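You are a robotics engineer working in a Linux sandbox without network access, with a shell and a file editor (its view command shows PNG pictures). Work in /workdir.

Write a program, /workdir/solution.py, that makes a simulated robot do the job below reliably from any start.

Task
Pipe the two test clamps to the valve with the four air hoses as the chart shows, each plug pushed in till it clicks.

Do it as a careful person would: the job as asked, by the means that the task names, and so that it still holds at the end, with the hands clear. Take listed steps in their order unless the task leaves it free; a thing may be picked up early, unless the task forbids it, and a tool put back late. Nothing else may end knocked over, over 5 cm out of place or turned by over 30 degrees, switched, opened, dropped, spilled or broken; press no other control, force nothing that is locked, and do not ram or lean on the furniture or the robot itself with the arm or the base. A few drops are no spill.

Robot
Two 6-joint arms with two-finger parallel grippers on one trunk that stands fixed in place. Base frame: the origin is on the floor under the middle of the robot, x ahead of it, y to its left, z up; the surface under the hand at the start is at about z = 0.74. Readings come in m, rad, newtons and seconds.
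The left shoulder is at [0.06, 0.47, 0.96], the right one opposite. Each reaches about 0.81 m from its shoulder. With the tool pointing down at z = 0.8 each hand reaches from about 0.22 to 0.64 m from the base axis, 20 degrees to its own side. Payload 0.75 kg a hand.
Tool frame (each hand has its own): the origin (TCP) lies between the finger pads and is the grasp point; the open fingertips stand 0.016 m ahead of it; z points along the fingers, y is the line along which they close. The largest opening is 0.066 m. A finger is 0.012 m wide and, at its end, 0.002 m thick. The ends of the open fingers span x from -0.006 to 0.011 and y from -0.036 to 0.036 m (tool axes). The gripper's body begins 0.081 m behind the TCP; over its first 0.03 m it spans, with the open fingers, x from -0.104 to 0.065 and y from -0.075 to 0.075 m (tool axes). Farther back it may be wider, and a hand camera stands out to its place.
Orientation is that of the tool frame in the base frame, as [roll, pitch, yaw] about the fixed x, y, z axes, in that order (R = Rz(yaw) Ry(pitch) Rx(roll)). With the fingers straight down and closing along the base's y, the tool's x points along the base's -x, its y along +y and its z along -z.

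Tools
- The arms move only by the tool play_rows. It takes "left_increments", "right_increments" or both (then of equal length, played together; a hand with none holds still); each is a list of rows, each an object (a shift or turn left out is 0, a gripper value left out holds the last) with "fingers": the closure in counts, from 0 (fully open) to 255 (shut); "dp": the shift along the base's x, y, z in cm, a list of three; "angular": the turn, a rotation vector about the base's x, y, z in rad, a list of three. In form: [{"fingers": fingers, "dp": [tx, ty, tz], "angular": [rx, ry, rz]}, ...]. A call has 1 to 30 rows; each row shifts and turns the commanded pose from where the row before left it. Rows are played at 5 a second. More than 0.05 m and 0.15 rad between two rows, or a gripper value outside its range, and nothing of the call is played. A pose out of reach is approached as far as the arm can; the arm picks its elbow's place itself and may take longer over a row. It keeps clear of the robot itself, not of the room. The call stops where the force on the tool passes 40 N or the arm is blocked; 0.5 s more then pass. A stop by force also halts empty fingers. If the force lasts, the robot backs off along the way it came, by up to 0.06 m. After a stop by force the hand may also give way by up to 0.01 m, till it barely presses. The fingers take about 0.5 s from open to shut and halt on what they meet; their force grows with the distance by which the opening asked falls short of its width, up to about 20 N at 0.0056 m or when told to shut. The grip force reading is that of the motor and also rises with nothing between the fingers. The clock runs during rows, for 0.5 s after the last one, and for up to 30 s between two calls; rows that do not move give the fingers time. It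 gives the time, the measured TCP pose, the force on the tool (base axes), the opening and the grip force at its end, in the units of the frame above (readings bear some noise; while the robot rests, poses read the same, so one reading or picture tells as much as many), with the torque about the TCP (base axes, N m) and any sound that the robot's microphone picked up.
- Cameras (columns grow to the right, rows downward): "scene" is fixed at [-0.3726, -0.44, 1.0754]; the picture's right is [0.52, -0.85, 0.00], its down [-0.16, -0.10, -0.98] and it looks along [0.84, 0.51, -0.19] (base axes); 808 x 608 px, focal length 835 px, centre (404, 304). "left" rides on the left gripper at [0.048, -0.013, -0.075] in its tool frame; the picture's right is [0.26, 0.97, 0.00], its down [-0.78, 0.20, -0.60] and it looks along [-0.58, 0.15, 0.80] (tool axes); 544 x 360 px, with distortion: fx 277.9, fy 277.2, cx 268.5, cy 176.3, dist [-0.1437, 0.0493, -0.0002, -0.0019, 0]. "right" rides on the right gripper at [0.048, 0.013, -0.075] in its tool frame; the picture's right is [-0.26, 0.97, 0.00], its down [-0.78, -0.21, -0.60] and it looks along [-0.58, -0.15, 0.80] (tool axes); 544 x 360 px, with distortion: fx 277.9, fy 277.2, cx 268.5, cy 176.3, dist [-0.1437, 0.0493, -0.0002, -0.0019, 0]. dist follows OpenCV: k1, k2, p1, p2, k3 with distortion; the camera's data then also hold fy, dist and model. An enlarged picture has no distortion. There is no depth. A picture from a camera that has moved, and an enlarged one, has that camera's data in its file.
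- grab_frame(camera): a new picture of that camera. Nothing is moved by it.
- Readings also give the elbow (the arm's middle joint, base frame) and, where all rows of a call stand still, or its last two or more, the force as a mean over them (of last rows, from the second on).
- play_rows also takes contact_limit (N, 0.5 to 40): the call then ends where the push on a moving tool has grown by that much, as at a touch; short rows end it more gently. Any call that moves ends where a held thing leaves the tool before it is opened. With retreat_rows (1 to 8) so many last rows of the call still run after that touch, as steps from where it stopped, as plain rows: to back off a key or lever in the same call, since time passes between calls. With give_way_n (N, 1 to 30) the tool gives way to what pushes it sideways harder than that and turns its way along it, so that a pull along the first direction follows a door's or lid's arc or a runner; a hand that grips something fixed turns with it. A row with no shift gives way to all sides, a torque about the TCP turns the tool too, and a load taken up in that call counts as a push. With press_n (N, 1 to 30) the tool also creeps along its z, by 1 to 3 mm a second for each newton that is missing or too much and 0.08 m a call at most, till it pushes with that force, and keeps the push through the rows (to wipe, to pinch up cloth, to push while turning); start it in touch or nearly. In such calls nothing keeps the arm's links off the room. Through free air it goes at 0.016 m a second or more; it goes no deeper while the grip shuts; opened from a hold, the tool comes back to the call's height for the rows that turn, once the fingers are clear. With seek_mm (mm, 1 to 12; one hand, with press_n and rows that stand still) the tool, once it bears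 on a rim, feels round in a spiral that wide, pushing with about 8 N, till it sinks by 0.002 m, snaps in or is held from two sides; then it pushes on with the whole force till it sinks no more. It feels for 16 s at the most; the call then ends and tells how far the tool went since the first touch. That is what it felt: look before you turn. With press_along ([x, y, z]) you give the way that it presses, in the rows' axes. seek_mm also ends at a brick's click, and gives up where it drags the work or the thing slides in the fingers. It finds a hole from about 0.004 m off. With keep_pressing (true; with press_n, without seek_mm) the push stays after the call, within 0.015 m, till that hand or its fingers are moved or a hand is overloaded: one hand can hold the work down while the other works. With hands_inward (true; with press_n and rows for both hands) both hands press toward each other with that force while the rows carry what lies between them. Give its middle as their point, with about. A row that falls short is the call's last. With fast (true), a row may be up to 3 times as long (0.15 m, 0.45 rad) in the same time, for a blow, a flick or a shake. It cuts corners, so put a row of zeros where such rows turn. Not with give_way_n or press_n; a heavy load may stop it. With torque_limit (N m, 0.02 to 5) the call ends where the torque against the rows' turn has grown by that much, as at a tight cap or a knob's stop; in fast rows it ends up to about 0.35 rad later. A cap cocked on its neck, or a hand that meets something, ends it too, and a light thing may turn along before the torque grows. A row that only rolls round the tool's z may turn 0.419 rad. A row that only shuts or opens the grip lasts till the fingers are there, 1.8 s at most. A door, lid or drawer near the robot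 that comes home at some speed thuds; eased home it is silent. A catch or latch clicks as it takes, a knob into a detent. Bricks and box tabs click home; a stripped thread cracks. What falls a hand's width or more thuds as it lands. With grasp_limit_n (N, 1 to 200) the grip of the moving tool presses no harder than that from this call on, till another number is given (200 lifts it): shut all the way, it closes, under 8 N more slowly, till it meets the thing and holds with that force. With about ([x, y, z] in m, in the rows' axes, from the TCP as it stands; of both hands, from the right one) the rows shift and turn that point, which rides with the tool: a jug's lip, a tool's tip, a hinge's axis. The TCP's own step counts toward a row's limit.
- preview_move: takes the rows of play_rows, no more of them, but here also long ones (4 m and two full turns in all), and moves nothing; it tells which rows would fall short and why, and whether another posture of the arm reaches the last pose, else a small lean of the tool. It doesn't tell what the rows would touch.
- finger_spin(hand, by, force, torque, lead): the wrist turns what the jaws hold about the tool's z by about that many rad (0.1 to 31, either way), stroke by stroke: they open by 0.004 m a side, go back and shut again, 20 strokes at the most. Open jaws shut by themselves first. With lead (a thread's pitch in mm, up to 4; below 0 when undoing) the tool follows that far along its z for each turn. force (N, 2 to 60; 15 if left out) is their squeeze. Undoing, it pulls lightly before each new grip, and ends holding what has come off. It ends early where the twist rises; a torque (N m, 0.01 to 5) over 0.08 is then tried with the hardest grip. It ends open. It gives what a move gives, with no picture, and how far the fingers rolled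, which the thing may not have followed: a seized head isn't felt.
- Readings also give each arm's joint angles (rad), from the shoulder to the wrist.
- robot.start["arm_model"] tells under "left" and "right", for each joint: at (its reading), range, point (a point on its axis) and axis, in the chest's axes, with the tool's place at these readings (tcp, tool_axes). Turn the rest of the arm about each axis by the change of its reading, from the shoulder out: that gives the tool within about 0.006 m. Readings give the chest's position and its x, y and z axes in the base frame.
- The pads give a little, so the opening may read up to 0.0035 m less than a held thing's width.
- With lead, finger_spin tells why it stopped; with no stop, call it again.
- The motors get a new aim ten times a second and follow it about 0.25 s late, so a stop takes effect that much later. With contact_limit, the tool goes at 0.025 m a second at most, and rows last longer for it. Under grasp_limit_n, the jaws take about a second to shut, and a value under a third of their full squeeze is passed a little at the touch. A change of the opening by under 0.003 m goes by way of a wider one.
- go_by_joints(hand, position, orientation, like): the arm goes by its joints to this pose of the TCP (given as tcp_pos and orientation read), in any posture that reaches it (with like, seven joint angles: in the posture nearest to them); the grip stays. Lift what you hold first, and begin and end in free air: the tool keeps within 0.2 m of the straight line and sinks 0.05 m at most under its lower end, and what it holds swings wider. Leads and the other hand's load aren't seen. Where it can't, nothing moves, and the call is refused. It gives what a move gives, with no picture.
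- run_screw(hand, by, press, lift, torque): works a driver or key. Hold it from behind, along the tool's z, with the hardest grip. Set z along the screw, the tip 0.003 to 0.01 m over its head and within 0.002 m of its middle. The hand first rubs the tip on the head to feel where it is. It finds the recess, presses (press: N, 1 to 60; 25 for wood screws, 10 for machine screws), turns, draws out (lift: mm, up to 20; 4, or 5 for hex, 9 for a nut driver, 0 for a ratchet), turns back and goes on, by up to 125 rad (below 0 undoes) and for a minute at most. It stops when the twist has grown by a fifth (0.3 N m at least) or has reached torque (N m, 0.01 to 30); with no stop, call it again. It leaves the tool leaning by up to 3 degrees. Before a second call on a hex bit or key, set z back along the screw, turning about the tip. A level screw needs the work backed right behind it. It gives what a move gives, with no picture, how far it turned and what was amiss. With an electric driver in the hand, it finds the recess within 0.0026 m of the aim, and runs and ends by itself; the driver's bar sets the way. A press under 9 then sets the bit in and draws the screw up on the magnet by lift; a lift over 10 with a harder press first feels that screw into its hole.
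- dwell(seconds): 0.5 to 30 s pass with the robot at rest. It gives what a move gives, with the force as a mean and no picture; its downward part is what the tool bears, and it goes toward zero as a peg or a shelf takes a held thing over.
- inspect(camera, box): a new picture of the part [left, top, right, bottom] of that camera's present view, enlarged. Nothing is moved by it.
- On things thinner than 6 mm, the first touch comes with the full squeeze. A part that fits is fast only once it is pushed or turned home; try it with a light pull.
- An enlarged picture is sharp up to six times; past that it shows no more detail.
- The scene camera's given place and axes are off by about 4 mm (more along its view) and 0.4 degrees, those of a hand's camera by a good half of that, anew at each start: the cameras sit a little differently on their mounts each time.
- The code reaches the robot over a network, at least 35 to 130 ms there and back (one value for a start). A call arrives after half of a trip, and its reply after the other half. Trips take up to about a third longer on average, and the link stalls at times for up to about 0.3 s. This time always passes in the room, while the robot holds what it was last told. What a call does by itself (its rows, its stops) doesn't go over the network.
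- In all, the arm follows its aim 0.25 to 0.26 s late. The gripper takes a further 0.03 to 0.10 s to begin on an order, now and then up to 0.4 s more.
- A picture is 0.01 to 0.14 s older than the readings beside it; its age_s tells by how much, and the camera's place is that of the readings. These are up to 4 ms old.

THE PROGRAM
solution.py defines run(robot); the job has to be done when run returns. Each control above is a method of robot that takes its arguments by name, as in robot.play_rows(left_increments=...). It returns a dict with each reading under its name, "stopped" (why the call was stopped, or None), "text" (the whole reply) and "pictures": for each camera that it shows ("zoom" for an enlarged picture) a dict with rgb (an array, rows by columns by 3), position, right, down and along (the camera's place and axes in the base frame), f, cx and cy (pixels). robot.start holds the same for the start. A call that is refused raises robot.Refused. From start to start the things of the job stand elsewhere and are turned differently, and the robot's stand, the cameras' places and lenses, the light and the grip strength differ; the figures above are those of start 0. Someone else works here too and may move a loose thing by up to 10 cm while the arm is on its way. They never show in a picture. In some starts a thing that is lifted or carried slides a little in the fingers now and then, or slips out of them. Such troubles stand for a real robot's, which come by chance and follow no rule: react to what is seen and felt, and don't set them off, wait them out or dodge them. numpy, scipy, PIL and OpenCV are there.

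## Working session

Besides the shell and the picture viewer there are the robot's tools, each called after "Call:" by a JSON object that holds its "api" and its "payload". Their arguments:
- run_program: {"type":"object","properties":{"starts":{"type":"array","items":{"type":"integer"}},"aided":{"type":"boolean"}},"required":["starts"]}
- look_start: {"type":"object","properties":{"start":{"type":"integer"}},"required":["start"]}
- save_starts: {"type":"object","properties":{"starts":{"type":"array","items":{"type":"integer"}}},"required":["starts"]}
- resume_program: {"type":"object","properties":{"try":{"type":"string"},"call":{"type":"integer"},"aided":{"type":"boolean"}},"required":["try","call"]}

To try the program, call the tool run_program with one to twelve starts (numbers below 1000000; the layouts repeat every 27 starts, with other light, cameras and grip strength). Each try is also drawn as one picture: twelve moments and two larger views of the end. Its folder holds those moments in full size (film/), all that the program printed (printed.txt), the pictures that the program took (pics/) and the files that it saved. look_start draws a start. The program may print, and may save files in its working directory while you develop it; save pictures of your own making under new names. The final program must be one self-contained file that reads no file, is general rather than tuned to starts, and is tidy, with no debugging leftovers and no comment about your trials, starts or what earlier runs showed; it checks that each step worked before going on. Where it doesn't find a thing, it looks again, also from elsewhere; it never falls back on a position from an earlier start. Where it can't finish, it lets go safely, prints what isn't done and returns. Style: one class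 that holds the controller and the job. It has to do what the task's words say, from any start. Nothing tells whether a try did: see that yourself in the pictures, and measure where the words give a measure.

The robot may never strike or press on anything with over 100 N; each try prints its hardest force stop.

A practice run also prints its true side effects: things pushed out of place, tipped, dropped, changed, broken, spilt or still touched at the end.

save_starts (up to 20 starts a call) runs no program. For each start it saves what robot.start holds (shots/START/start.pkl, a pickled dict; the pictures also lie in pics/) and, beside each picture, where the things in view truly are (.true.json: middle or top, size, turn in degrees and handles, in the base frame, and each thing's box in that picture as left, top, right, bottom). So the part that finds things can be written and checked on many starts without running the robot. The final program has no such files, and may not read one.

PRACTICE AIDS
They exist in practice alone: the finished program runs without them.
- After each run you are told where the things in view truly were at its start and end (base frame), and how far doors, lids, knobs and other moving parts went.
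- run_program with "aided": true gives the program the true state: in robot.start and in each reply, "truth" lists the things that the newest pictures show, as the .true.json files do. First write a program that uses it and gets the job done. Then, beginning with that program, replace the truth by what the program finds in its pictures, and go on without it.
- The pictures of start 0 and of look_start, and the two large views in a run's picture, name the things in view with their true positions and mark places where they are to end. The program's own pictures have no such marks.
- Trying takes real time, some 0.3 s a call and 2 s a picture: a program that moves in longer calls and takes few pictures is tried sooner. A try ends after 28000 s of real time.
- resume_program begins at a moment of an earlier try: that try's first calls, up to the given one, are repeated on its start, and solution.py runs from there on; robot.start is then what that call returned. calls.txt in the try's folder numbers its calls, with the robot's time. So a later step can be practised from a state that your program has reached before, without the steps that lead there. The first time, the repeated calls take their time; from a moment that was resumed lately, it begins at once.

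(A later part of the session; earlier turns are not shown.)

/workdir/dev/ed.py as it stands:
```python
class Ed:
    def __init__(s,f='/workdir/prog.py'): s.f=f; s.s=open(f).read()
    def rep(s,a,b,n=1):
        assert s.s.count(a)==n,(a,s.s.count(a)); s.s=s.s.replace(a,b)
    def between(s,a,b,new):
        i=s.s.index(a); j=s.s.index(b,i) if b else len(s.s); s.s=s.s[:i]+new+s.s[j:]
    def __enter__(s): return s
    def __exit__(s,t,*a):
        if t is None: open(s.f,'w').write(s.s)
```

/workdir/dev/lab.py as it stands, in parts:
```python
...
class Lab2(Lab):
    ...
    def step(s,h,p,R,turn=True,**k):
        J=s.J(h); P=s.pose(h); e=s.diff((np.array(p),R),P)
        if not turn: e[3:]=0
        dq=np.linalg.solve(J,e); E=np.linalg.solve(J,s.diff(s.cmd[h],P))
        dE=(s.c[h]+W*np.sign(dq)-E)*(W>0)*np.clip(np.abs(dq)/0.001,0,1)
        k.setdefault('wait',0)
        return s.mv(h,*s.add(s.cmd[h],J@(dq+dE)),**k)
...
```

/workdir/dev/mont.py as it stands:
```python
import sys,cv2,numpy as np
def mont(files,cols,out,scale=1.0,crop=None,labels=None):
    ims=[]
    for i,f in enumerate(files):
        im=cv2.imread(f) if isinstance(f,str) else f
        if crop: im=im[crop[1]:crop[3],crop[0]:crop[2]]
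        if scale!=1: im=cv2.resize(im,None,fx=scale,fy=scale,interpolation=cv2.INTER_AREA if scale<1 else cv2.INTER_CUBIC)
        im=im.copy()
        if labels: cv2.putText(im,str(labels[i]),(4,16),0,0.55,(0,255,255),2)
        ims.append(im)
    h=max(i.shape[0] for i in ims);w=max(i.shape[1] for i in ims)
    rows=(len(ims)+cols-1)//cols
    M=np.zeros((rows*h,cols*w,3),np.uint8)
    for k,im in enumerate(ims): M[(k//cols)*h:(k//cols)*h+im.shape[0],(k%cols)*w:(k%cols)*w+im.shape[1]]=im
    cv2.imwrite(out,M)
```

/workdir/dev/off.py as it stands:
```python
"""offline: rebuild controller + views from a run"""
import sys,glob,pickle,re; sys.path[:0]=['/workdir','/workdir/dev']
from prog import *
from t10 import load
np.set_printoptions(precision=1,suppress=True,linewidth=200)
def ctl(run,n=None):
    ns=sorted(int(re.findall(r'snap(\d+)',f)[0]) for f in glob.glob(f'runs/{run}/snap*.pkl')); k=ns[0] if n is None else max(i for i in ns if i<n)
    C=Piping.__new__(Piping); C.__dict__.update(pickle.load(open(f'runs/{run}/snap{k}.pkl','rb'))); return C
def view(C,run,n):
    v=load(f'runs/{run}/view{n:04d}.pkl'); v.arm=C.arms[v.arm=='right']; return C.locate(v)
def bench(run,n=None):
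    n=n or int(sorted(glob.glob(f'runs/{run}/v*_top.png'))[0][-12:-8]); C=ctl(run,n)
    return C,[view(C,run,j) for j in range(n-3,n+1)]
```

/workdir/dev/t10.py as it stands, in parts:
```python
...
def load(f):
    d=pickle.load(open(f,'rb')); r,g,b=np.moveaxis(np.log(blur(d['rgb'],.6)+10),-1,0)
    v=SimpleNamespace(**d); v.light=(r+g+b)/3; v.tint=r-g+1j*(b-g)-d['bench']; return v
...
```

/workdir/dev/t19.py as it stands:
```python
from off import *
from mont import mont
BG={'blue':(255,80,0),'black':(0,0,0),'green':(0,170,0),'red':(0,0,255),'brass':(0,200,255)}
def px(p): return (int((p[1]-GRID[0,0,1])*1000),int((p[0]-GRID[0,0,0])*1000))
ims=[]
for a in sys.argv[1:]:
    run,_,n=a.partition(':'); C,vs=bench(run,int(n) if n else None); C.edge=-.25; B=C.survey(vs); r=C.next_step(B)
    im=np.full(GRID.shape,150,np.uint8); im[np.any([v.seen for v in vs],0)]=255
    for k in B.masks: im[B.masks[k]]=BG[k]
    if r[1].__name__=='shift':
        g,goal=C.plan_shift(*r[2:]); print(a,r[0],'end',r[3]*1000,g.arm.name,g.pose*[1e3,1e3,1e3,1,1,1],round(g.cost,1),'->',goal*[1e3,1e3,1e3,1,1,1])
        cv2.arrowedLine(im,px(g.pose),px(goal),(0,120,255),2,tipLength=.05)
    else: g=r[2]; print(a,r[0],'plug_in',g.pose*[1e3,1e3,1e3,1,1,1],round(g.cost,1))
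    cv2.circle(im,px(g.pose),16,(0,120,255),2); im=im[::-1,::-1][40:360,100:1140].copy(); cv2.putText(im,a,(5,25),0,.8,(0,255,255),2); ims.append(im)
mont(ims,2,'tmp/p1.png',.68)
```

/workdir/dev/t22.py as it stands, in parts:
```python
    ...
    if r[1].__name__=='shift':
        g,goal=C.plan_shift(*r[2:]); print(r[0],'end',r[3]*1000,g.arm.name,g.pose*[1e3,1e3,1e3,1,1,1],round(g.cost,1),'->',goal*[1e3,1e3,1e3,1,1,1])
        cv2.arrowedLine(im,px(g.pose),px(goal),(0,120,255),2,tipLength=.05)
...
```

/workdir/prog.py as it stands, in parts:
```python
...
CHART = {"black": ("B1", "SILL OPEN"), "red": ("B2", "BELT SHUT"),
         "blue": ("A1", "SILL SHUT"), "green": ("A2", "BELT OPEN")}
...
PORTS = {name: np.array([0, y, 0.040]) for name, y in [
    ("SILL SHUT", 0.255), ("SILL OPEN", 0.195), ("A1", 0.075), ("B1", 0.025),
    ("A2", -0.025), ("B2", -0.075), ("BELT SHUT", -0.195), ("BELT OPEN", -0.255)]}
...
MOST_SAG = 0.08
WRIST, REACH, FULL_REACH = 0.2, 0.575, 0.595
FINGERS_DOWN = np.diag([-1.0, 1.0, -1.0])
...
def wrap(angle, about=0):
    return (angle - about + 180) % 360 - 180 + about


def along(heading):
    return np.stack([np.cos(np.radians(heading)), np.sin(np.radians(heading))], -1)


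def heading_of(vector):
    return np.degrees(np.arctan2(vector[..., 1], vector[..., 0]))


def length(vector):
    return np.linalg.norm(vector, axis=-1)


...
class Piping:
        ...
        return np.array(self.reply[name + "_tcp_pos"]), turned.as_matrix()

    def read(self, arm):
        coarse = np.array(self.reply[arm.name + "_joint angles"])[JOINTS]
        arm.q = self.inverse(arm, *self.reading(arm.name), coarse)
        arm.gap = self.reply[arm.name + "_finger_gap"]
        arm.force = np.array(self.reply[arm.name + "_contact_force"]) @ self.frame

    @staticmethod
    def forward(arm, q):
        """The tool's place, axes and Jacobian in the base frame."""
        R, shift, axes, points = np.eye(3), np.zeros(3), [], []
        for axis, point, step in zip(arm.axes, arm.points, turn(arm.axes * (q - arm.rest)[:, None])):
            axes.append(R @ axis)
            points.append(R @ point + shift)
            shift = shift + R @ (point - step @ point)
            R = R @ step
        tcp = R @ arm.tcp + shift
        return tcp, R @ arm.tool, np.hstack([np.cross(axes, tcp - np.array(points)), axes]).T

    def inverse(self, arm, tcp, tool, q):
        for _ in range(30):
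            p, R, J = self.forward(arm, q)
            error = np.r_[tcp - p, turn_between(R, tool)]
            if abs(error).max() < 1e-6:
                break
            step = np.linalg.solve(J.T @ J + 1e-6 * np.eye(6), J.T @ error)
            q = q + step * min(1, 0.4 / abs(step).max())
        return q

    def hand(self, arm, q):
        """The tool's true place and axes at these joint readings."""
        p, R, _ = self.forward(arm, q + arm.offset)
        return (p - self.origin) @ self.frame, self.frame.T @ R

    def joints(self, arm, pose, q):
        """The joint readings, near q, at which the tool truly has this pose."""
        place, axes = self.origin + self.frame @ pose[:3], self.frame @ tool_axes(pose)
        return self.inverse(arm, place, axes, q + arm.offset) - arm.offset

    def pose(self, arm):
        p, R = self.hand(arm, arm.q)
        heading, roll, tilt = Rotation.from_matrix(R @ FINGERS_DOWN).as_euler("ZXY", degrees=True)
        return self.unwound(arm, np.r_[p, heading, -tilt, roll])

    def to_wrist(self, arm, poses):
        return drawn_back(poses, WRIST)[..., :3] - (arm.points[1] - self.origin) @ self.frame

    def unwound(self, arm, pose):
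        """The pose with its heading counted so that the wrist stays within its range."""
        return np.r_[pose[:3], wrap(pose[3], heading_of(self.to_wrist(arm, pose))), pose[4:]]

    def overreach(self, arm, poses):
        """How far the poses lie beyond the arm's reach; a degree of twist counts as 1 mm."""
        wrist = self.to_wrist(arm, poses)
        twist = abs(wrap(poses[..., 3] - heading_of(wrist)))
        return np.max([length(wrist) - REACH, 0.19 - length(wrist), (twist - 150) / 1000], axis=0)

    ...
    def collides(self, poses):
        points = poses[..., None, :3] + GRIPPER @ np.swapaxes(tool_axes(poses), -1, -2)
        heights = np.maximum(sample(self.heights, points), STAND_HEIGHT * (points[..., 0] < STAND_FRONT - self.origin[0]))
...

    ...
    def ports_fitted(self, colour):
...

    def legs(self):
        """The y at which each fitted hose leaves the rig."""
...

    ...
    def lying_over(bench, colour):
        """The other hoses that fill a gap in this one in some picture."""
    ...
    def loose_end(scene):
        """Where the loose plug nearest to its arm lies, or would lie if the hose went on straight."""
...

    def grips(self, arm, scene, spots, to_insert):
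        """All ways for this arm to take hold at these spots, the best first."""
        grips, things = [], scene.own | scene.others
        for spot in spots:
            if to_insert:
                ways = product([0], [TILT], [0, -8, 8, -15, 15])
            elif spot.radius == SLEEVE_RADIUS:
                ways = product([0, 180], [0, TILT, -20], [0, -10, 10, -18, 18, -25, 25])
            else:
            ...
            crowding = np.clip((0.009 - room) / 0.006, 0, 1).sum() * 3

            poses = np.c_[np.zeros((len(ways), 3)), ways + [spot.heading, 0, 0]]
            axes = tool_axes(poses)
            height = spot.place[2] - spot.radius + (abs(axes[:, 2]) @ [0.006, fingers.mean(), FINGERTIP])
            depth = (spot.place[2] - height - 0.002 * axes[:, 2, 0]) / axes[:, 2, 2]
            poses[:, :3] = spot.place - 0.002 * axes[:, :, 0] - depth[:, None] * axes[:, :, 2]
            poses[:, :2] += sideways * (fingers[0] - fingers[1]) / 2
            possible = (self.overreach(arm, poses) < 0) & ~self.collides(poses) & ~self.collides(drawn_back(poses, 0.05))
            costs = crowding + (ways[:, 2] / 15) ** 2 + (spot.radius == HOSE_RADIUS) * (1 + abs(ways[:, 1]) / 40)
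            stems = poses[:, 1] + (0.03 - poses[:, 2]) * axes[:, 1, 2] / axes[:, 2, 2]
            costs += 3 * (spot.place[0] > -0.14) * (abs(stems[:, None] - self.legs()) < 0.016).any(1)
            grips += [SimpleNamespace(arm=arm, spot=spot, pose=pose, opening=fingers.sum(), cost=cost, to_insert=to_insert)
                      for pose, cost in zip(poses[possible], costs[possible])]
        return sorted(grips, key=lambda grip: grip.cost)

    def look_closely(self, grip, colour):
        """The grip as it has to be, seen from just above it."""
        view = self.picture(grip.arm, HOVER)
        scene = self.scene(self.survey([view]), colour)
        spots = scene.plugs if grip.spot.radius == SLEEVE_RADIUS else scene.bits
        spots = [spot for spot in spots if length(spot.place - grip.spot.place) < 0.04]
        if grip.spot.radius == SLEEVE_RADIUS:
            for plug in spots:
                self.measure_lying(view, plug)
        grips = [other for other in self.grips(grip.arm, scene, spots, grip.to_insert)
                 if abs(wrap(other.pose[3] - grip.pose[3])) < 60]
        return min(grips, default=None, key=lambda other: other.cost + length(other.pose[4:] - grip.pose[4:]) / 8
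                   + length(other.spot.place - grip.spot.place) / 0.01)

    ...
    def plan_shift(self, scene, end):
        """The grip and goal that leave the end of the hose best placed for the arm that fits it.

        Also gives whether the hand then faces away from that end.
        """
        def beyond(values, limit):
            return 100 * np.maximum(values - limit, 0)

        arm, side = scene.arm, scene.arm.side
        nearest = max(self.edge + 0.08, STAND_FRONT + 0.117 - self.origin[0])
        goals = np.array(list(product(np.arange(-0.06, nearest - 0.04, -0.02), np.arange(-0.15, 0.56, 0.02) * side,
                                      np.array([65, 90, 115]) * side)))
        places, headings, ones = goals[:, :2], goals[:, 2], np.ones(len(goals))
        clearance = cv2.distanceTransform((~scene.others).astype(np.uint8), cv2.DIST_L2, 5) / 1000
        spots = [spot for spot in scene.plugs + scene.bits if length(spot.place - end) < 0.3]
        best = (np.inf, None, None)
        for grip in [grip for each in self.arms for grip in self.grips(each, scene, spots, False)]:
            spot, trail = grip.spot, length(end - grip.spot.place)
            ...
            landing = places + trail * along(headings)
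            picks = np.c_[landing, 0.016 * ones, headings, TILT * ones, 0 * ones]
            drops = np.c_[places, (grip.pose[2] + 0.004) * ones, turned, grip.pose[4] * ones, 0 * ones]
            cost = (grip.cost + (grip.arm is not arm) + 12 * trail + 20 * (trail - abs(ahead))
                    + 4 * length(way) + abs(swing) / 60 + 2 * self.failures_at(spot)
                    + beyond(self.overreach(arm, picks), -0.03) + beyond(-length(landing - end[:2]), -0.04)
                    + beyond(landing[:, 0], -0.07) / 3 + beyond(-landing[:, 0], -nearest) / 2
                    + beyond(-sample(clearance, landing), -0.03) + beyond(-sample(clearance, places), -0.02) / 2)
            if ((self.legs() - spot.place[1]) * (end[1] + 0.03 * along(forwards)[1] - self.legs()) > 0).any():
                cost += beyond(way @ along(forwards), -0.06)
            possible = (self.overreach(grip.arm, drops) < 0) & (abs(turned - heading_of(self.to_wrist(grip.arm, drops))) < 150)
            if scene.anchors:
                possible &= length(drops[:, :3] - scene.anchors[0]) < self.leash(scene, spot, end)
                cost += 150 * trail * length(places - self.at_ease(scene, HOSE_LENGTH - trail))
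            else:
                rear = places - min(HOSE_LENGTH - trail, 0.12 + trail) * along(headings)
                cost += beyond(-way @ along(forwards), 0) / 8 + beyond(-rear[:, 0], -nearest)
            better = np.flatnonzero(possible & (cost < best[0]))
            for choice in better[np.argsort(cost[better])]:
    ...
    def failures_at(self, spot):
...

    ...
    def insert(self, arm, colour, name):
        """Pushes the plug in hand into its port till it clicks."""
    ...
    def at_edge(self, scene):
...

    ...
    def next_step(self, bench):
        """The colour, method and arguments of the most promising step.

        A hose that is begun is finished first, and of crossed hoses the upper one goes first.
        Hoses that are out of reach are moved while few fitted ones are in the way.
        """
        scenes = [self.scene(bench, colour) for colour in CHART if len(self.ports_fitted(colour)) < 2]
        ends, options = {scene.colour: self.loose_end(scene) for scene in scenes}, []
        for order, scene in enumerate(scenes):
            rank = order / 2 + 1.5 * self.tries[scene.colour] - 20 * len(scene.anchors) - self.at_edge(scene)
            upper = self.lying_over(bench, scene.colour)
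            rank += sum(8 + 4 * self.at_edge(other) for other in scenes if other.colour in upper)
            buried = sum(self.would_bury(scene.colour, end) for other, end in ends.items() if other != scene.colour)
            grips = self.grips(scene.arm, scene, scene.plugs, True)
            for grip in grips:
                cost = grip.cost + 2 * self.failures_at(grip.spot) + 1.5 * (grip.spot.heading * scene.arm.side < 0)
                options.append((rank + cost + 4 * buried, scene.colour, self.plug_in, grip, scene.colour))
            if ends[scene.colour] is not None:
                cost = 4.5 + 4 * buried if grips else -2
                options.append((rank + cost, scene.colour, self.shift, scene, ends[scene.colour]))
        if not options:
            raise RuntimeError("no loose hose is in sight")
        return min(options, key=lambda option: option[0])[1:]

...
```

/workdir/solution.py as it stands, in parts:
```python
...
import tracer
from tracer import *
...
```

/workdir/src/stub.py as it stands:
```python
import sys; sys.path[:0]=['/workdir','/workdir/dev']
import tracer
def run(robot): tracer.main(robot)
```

View /workdir/tmp/p1.png

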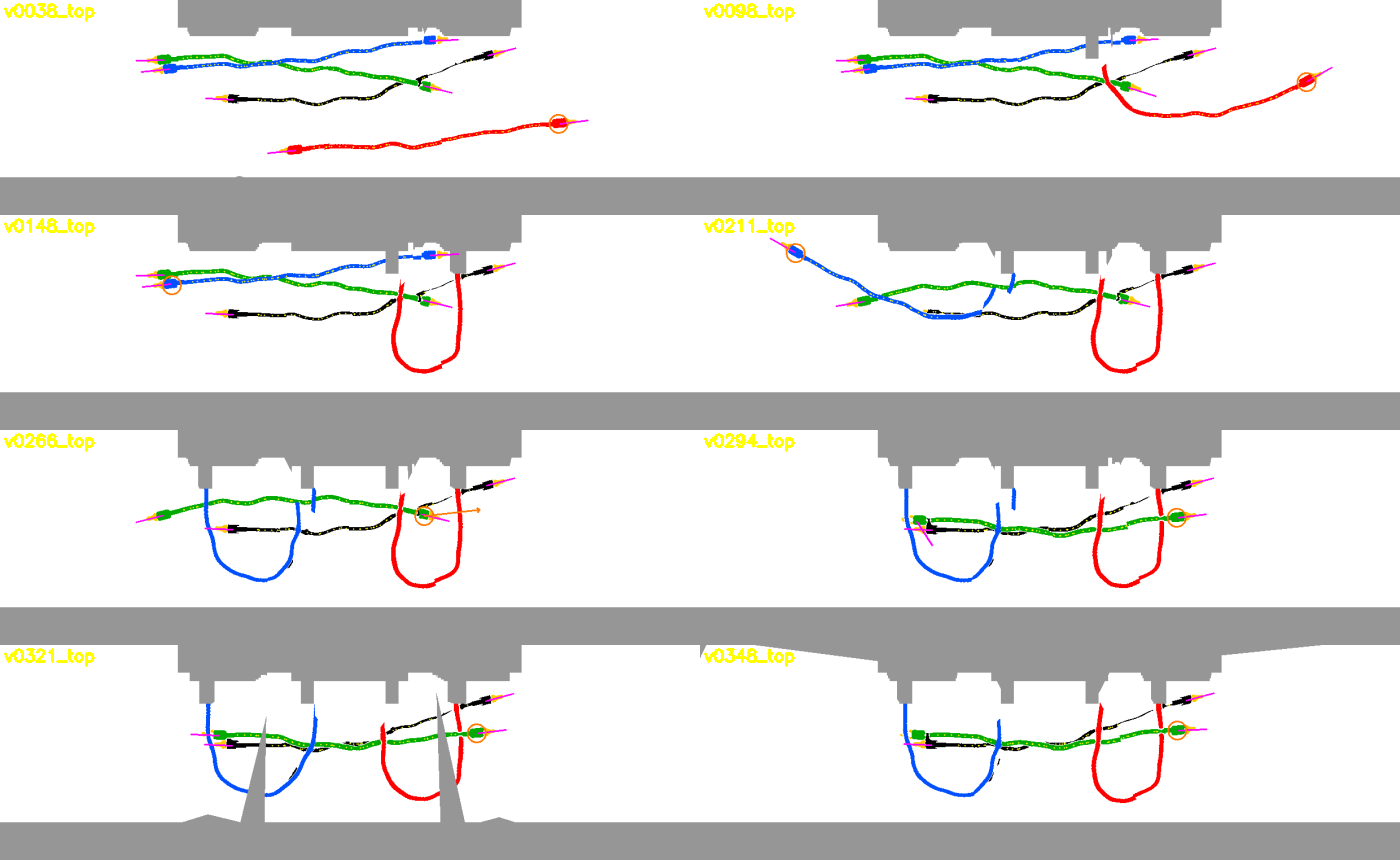

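```bash
cd /workdir; cat > dev/t23.py <<'E'
from off import *
for run in ('052_start0','055_start47'):
    C=ctl(run); arm=C.arms[1]; print(run,C.origin)
    for x,y in ((-.17,-.12),(-.09,-.127),(-.09,-.2),(-.18,-.25)):
        for h in (-90,-100,-110,-120):
            pose=np.array([x,y,.017,h,25,0.]); q=arm.q
            p0=C.pose(arm)
            for p in np.linspace(p0,C.unwound(arm,pose),20): q=C.joints(arm,p,q)
            w=C.to_wrist(arm,pose); print(x,y,h,'twist',round(float(wrap(h-heading_of(w)))),'reach',round(float(length(w)),3),np.degrees(q))
E
python3 dev/t23.py
```

```text
052_start0 [0.5 0.  0.7]
-0.17 -0.12 -90 twist -150 reach 0.511 [ 60.5  49.4  75.9 -13.1  77.1 152.3]
-0.17 -0.12 -100 twist -159 reach 0.517 [ 59.   50.5  73.7  -9.6  79.6 159.1]
-0.17 -0.12 -110 twist -167 reach 0.522 [ 57.4  51.2  72.1  -6.1  81.3 166. ]
-0.17 -0.12 -120 twist -176 reach 0.524 [ 55.8  51.6  71.3  -2.5  82.2 173.1]
-0.09 -0.127 -90 twist -143 reach 0.55 [ 52.8  56.7  60.8 -15.6  83.2 144. ]
-0.09 -0.127 -100 twist -151 reach 0.558 [ 51.6  58.5  57.1 -12.4  86.9 151.1]
-0.09 -0.127 -110 twist -160 reach 0.564 [ 50.2  60.   54.1  -9.   89.8 158.6]
-0.09 -0.127 -120 twist -169 reach 0.568 [ 48.8  61.   52.   -5.5  91.7 166.3]
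-0.09 -0.2 -90 twist -138 reach 0.494 [ 47.7  46.5  81.9 -18.2  71.5 142.8]
-0.09 -0.2 -100 twist -146 reach 0.503 [ 46.4  48.   78.9 -14.8  74.9 149.3]
-0.09 -0.2 -110 twist -155 reach 0.51 [ 44.9  49.2  76.4 -11.3  77.6 155.9]
-0.09 -0.2 -120 twist -163 reach 0.515 [ 43.4  50.1  74.5  -7.8  79.7 162.8]
-0.18 -0.25 -90 twist -142 reach 0.397 [ 52.4  33.8 109.  -18.3  58.7 151.1]
-0.18 -0.25 -100 twist -150 reach 0.405 [ 50.6  34.8 107.  -14.5  61.2 156.4]
-0.18 -0.25 -110 twist -159 reach 0.412 [ 48.8  35.5 105.3 -10.7  63.1 161.8]
-0.18 -0.25 -120 twist -167 reach 0.416 [ 46.8  36.  104.2  -6.9  64.4 167.4]
055_start47 [0.5 0.  0.7]
-0.17 -0.12 -90 twist -146 reach 0.536 [ 54.4  53.8  66.4 -10.7  81.8 153.1]
-0.17 -0.12 -100 twist -155 reach 0.544 [ 53.   55.3  63.4  -7.3  84.9 160.2]
-0.17 -0.12 -110 twist -163 reach 0.549 [ 51.6  56.4  61.   -3.9  87.3 167.5]
-0.17 -0.12 -120 twist -172 reach 0.552 [ 50.1  57.1  59.6  -0.3  88.7 175. ]
-0.09 -0.127 -90 twist -139 reach 0.58 [ 47.4  64.3  44.9 -12.9  90.9 144.2]
-0.09 -0.127 -100 twist -148 reach 0.588 [ 46.2  67.3  38.6  -9.9  96.1 151.5]
-0.09 -0.127 -110 twist -157 reach 0.595 [ 45.   70.3  32.6  -6.6 100.8 159.3]
-0.09 -0.127 -120 twist -165 reach 0.6 [ 43.6  73.   27.   -3.2 104.8 167.4]
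-0.09 -0.2 -90 twist -134 reach 0.527 [ 42.2  52.   70.2 -15.1  77.  143.5]
-0.09 -0.2 -100 twist -143 reach 0.537 [ 41.   53.8  66.3 -11.9  81.1 150.3]
-0.09 -0.2 -110 twist -151 reach 0.545 [ 39.7  55.5  63.   -8.6  84.6 157.3]
-0.09 -0.2 -120 twist -160 reach 0.551 [ 38.3  56.8  60.3  -5.2  87.2 164.6]
-0.18 -0.25 -90 twist -137 reach 0.428 [ 45.7  37.4 101.1 -15.8  62.5 151.8]
-0.18 -0.25 -100 twist -146 reach 0.437 [ 44.2  38.5  98.6 -12.1  65.4 157.4]
-0.18 -0.25 -110 twist -154 reach 0.445 [ 42.5  39.4  96.6  -8.4  67.8 163.2]
-0.18 -0.25 -120 twist -162 reach 0.45 [ 40.8  40.2  95.   -4.7  69.6 169.2]
```

```bash
cd /workdir/dev; cat > e56.py <<'E'
from ed import Ed
with Ed() as e:
    e.rep('WRIST, REACH, FULL_REACH = 0.2, 0.575, 0.595','WRIST, REACH, FULL_REACH, TWIST = 0.2, 0.575, 0.595, 156')
    e.rep('(twist - 150) / 1000','(twist - TWIST) / 1000')
    e.rep('drops))) < 150)','drops))) < TWIST)')
    e.rep('def grips(self, arm, scene, spots, to_insert):','def grips(self, arm, scene, spots, to_insert, slack=0):')
    e.rep('possible = (self.overreach(arm, poses) < 0) & ~self.collides(poses)','possible = (self.overreach(arm, poses) < slack) & ~self.collides(poses)')
    e.rep('self.grips(grip.arm, scene, spots, grip.to_insert)','self.grips(grip.arm, scene, spots, grip.to_insert, 0.004)')
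    e.rep('''            if ((self.legs() - spot.place[1]) * (end[1] + 0.03 * along(forwards)[1] - self.legs()) > 0).any():
''','''            crossed = (legs - spot.place[1]) * (landing[:, 1:] - legs) > 0
            cost += (crossed * beyond(-abs(landing[:, 1:] - legs), -0.15)).max(1, initial=0)
            if ((legs - spot.place[1]) * (end[1] + 0.03 * along(forwards)[1] - legs) > 0).any():
''')
    e.rep('arm, side = scene.arm, scene.arm.side\n','arm, side, legs = scene.arm, scene.arm.side, self.legs()\n')
    e.between('    @staticmethod\n    def would_bury','        if not options:','''    @staticmethod
    def hinders(scene, other):
        """Whether this hose, once fitted, is in the way of taking or moving the other one."""
        if other is scene or other.end is None:
            return False
        if other.arm is scene.arm and not other.grips and scene.colour not in other.upper:
            return True
        return any(abs(other.end[1] - PORTS[name][1]) < 0.04 for name in CHART[scene.colour])

    def next_step(self, bench):
        """The colour, method and arguments of the most promising step.

        A hose that is begun is finished first, and of crossed hoses the upper one goes first.
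        Hoses that are out of reach are moved while few fitted ones are in the way.
        """
        scenes = [self.scene(bench, colour) for colour in CHART if len(self.ports_fitted(colour)) < 2]
        for scene in scenes:
            scene.end, scene.upper = self.loose_end(scene), self.lying_over(bench, scene.colour)
            scene.grips = self.grips(scene.arm, scene, scene.plugs, True)
        options = []
        for order, scene in enumerate(scenes):
            rank = order / 2 + 1.5 * self.tries[scene.colour] - 20 * len(scene.anchors) - self.at_edge(scene)
            rank += sum(8 + 4 * self.at_edge(other) for other in scenes if other.colour in scene.upper)
            hindrance = 4 * sum(self.hinders(scene, other) for other in scenes)
            for grip in scene.grips:
                cost = grip.cost + 2 * self.failures_at(grip.spot) + 1.5 * (grip.spot.heading * scene.arm.side < 0)
                options.append((rank + cost + hindrance, scene.colour, self.plug_in, grip, scene.colour))
            if scene.end is not None:
                cost = 4.5 + hindrance if scene.grips else -2
                options.append((rank + cost, scene.colour, self.shift, scene, scene.end))
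''')
E
python3 e56.py; cd ..; sed -i 's/g,goal=C.plan_shift(\*r\[2:\]);/g,goal=C.plan_shift(*r[2:])[:2];/' dev/t19.py dev/t22.py; python3 dev/t19.py 052_start0:38 052_start0:148 052_start0:266 052_start26:38 052_start25:38 052_start24:382 052_start4:410 050_start14:435
```

```text
052_start0:38 red plug_in [-158.2 -369.8   17.   -84.    25.     0. ] 0.0
052_start0:148 blue plug_in [-63.3 315.5  17.   96.   25.    0. ] 3.0
052_start0:266 green plug_in [ -89.9 -124.2   17.  -104.    25.     0. ] 3.0
052_start26:38 red plug_in [-181.9 -219.8   17.   -92.    25.     0. ] 0.0
052_start25:38 red end [-221.  -204.     7.5] right [-215.2 -205.8   19.7  -88.     0.   -25. ] 2.8 -> [-100.  -330.    23.7  -90.     0.     0. ]
052_start24:382 green end [ -36.6 -201.3    3.3] right [ -50.3 -151.1   17.2  103.2    0.   -10. ] 1.4 -> [-160.  -110.    21.2   90.     0.     0. ]
052_start4:410 green end [ -94.  -200.     7.5] right [ -96.7 -155.6   16.    95.1    0.     0. ] 1.0 -> [-100.  -90.   20.  115.    0.    0.]
050_start14:435 green end [-145.   -77.     7.5] right [-145.1  -79.    16.   -92.     0.     0. ] 6.0 -> [-100. -130.   20.  -65.    0.    0.]
```

View /workdir/tmp/p1.png

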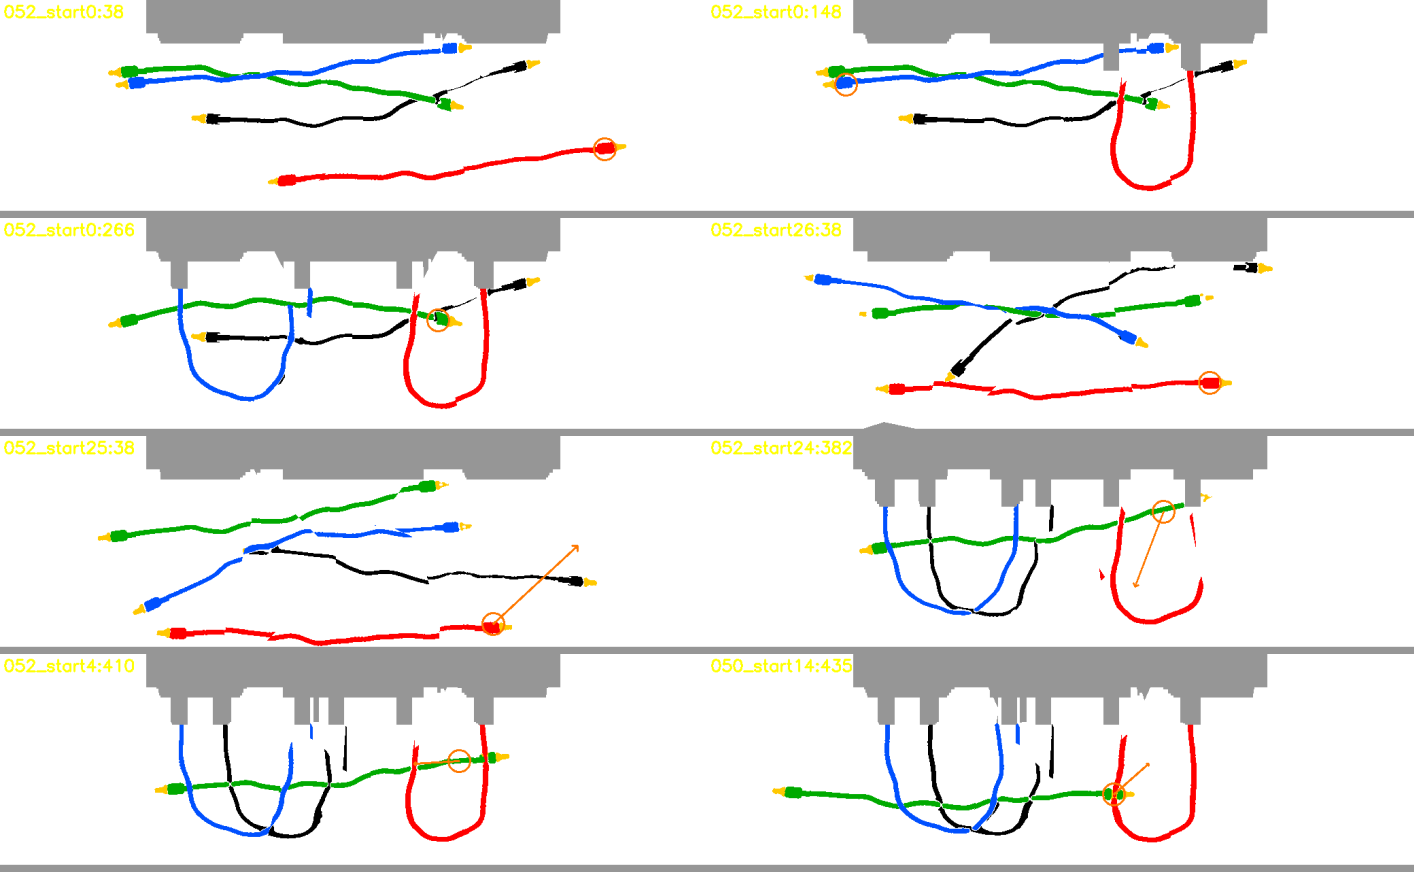

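```bash
cd /workdir/dev; cat > e57.py <<'E'
from ed import Ed
with Ed() as e:
    e.rep('''            cost += (crossed * beyond(-abs(landing[:, 1:] - legs), -0.15)).max(1, initial=0)
''','''            in_the_air = np.interp(places[:, :1], [-0.16, -0.06], [0, 0.15])
            cost += (crossed * beyond(in_the_air, abs(landing[:, 1:] - legs))).max(1, initial=0)
''')
E
python3 e57.py; cd ..; python3 dev/t19.py 050_start14:435 052_start4:410; python3 dev/sm.py 052_start26; python3 - <<'E'
import sys,glob,cv2,pickle; sys.path.insert(0,'dev')
from mont import mont
ims=[pickle.load(open(f'runs/052_start26/view{n:04d}.pkl','rb'))['rgb'][...,::-1] for n in (35,37,16,33)]
mont(ims,2,'tmp/p1.png',1.25)
E
```

```text
050_start14:435 green end [-145.   -77.     7.5] right [-145.1  -79.    16.   -92.     0.     0. ] 6.0 -> [-100. -130.   20.  -65.    0.    0.]
052_start4:410 green end [ -94.  -200.     7.5] right [ -96.7 -155.6   16.    95.1    0.     0. ] 1.0 -> [-100.  -90.   20.  115.    0.    0.]
052_start26 38:B2 (15,0) 101:BELTSHUT (15,-2) 153:~black 182:~blue 209:A1 (15,-1) 272:~blue 298:~blue 324:~blue 349:SILLSHUT FAIL(20,-3) BEHIND (13,-1) 421:~green <thud, thud, thud> 449:A2 FAIL(20,-3) BEHIND !green plug does not click into A2') 514:A2 FAIL(4,0) FAIL(4,-1) FAIL(-4,0) FAIL(3,-1) !green plug does not click into A2') 625:A2 (18,0) 696:BELTOPEN (16,-5) !oose hose is in sight') !oose hose is in sight') !oose hose is in sight') if s._setbacks>=CAP: raise SystemError('cap') SystemError: cap
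```

View /workdir/tmp/p1.png

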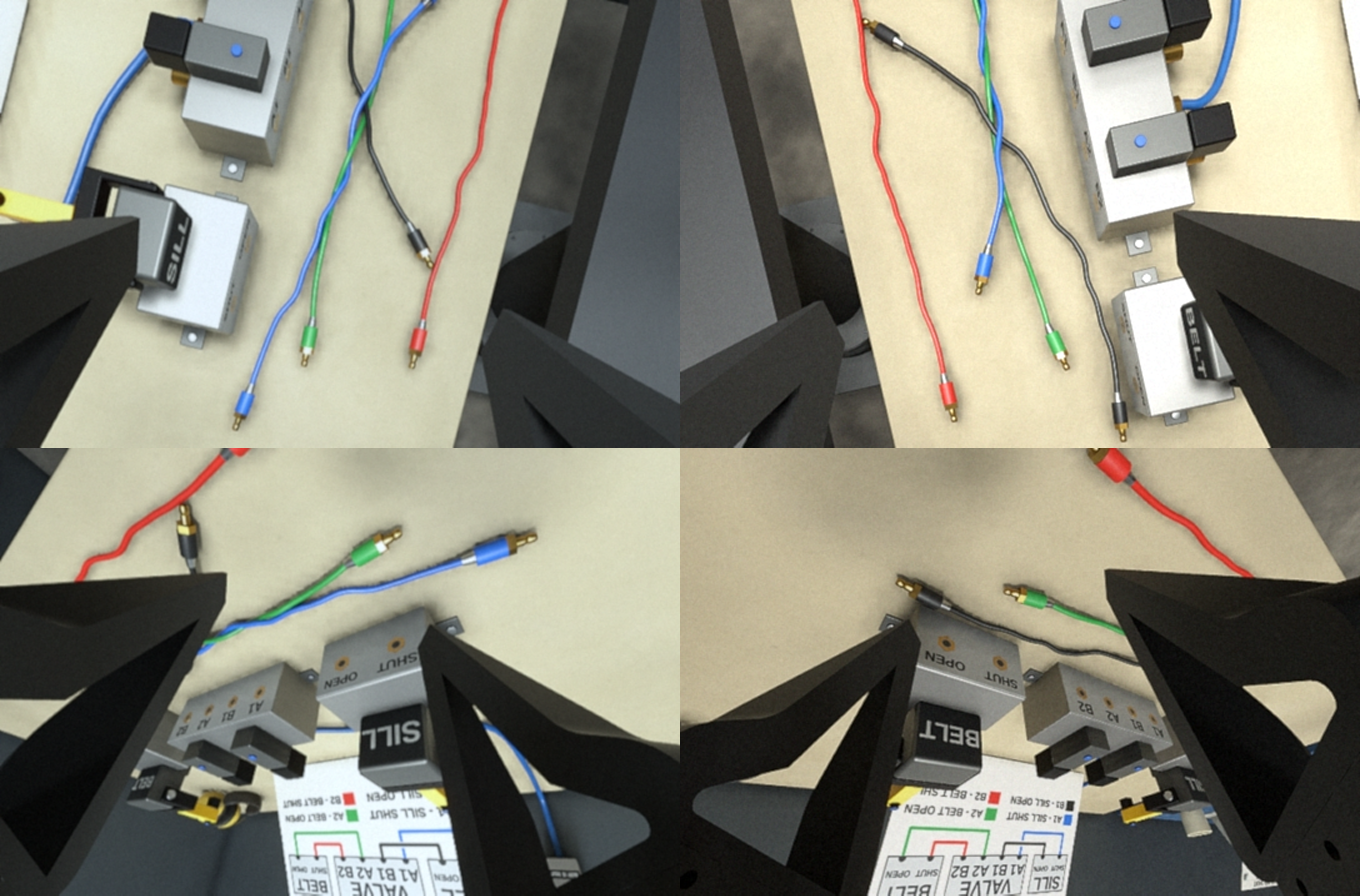

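```bash
cd /workdir; cp src/stub.py solution.py
```

```text
(no output)
```

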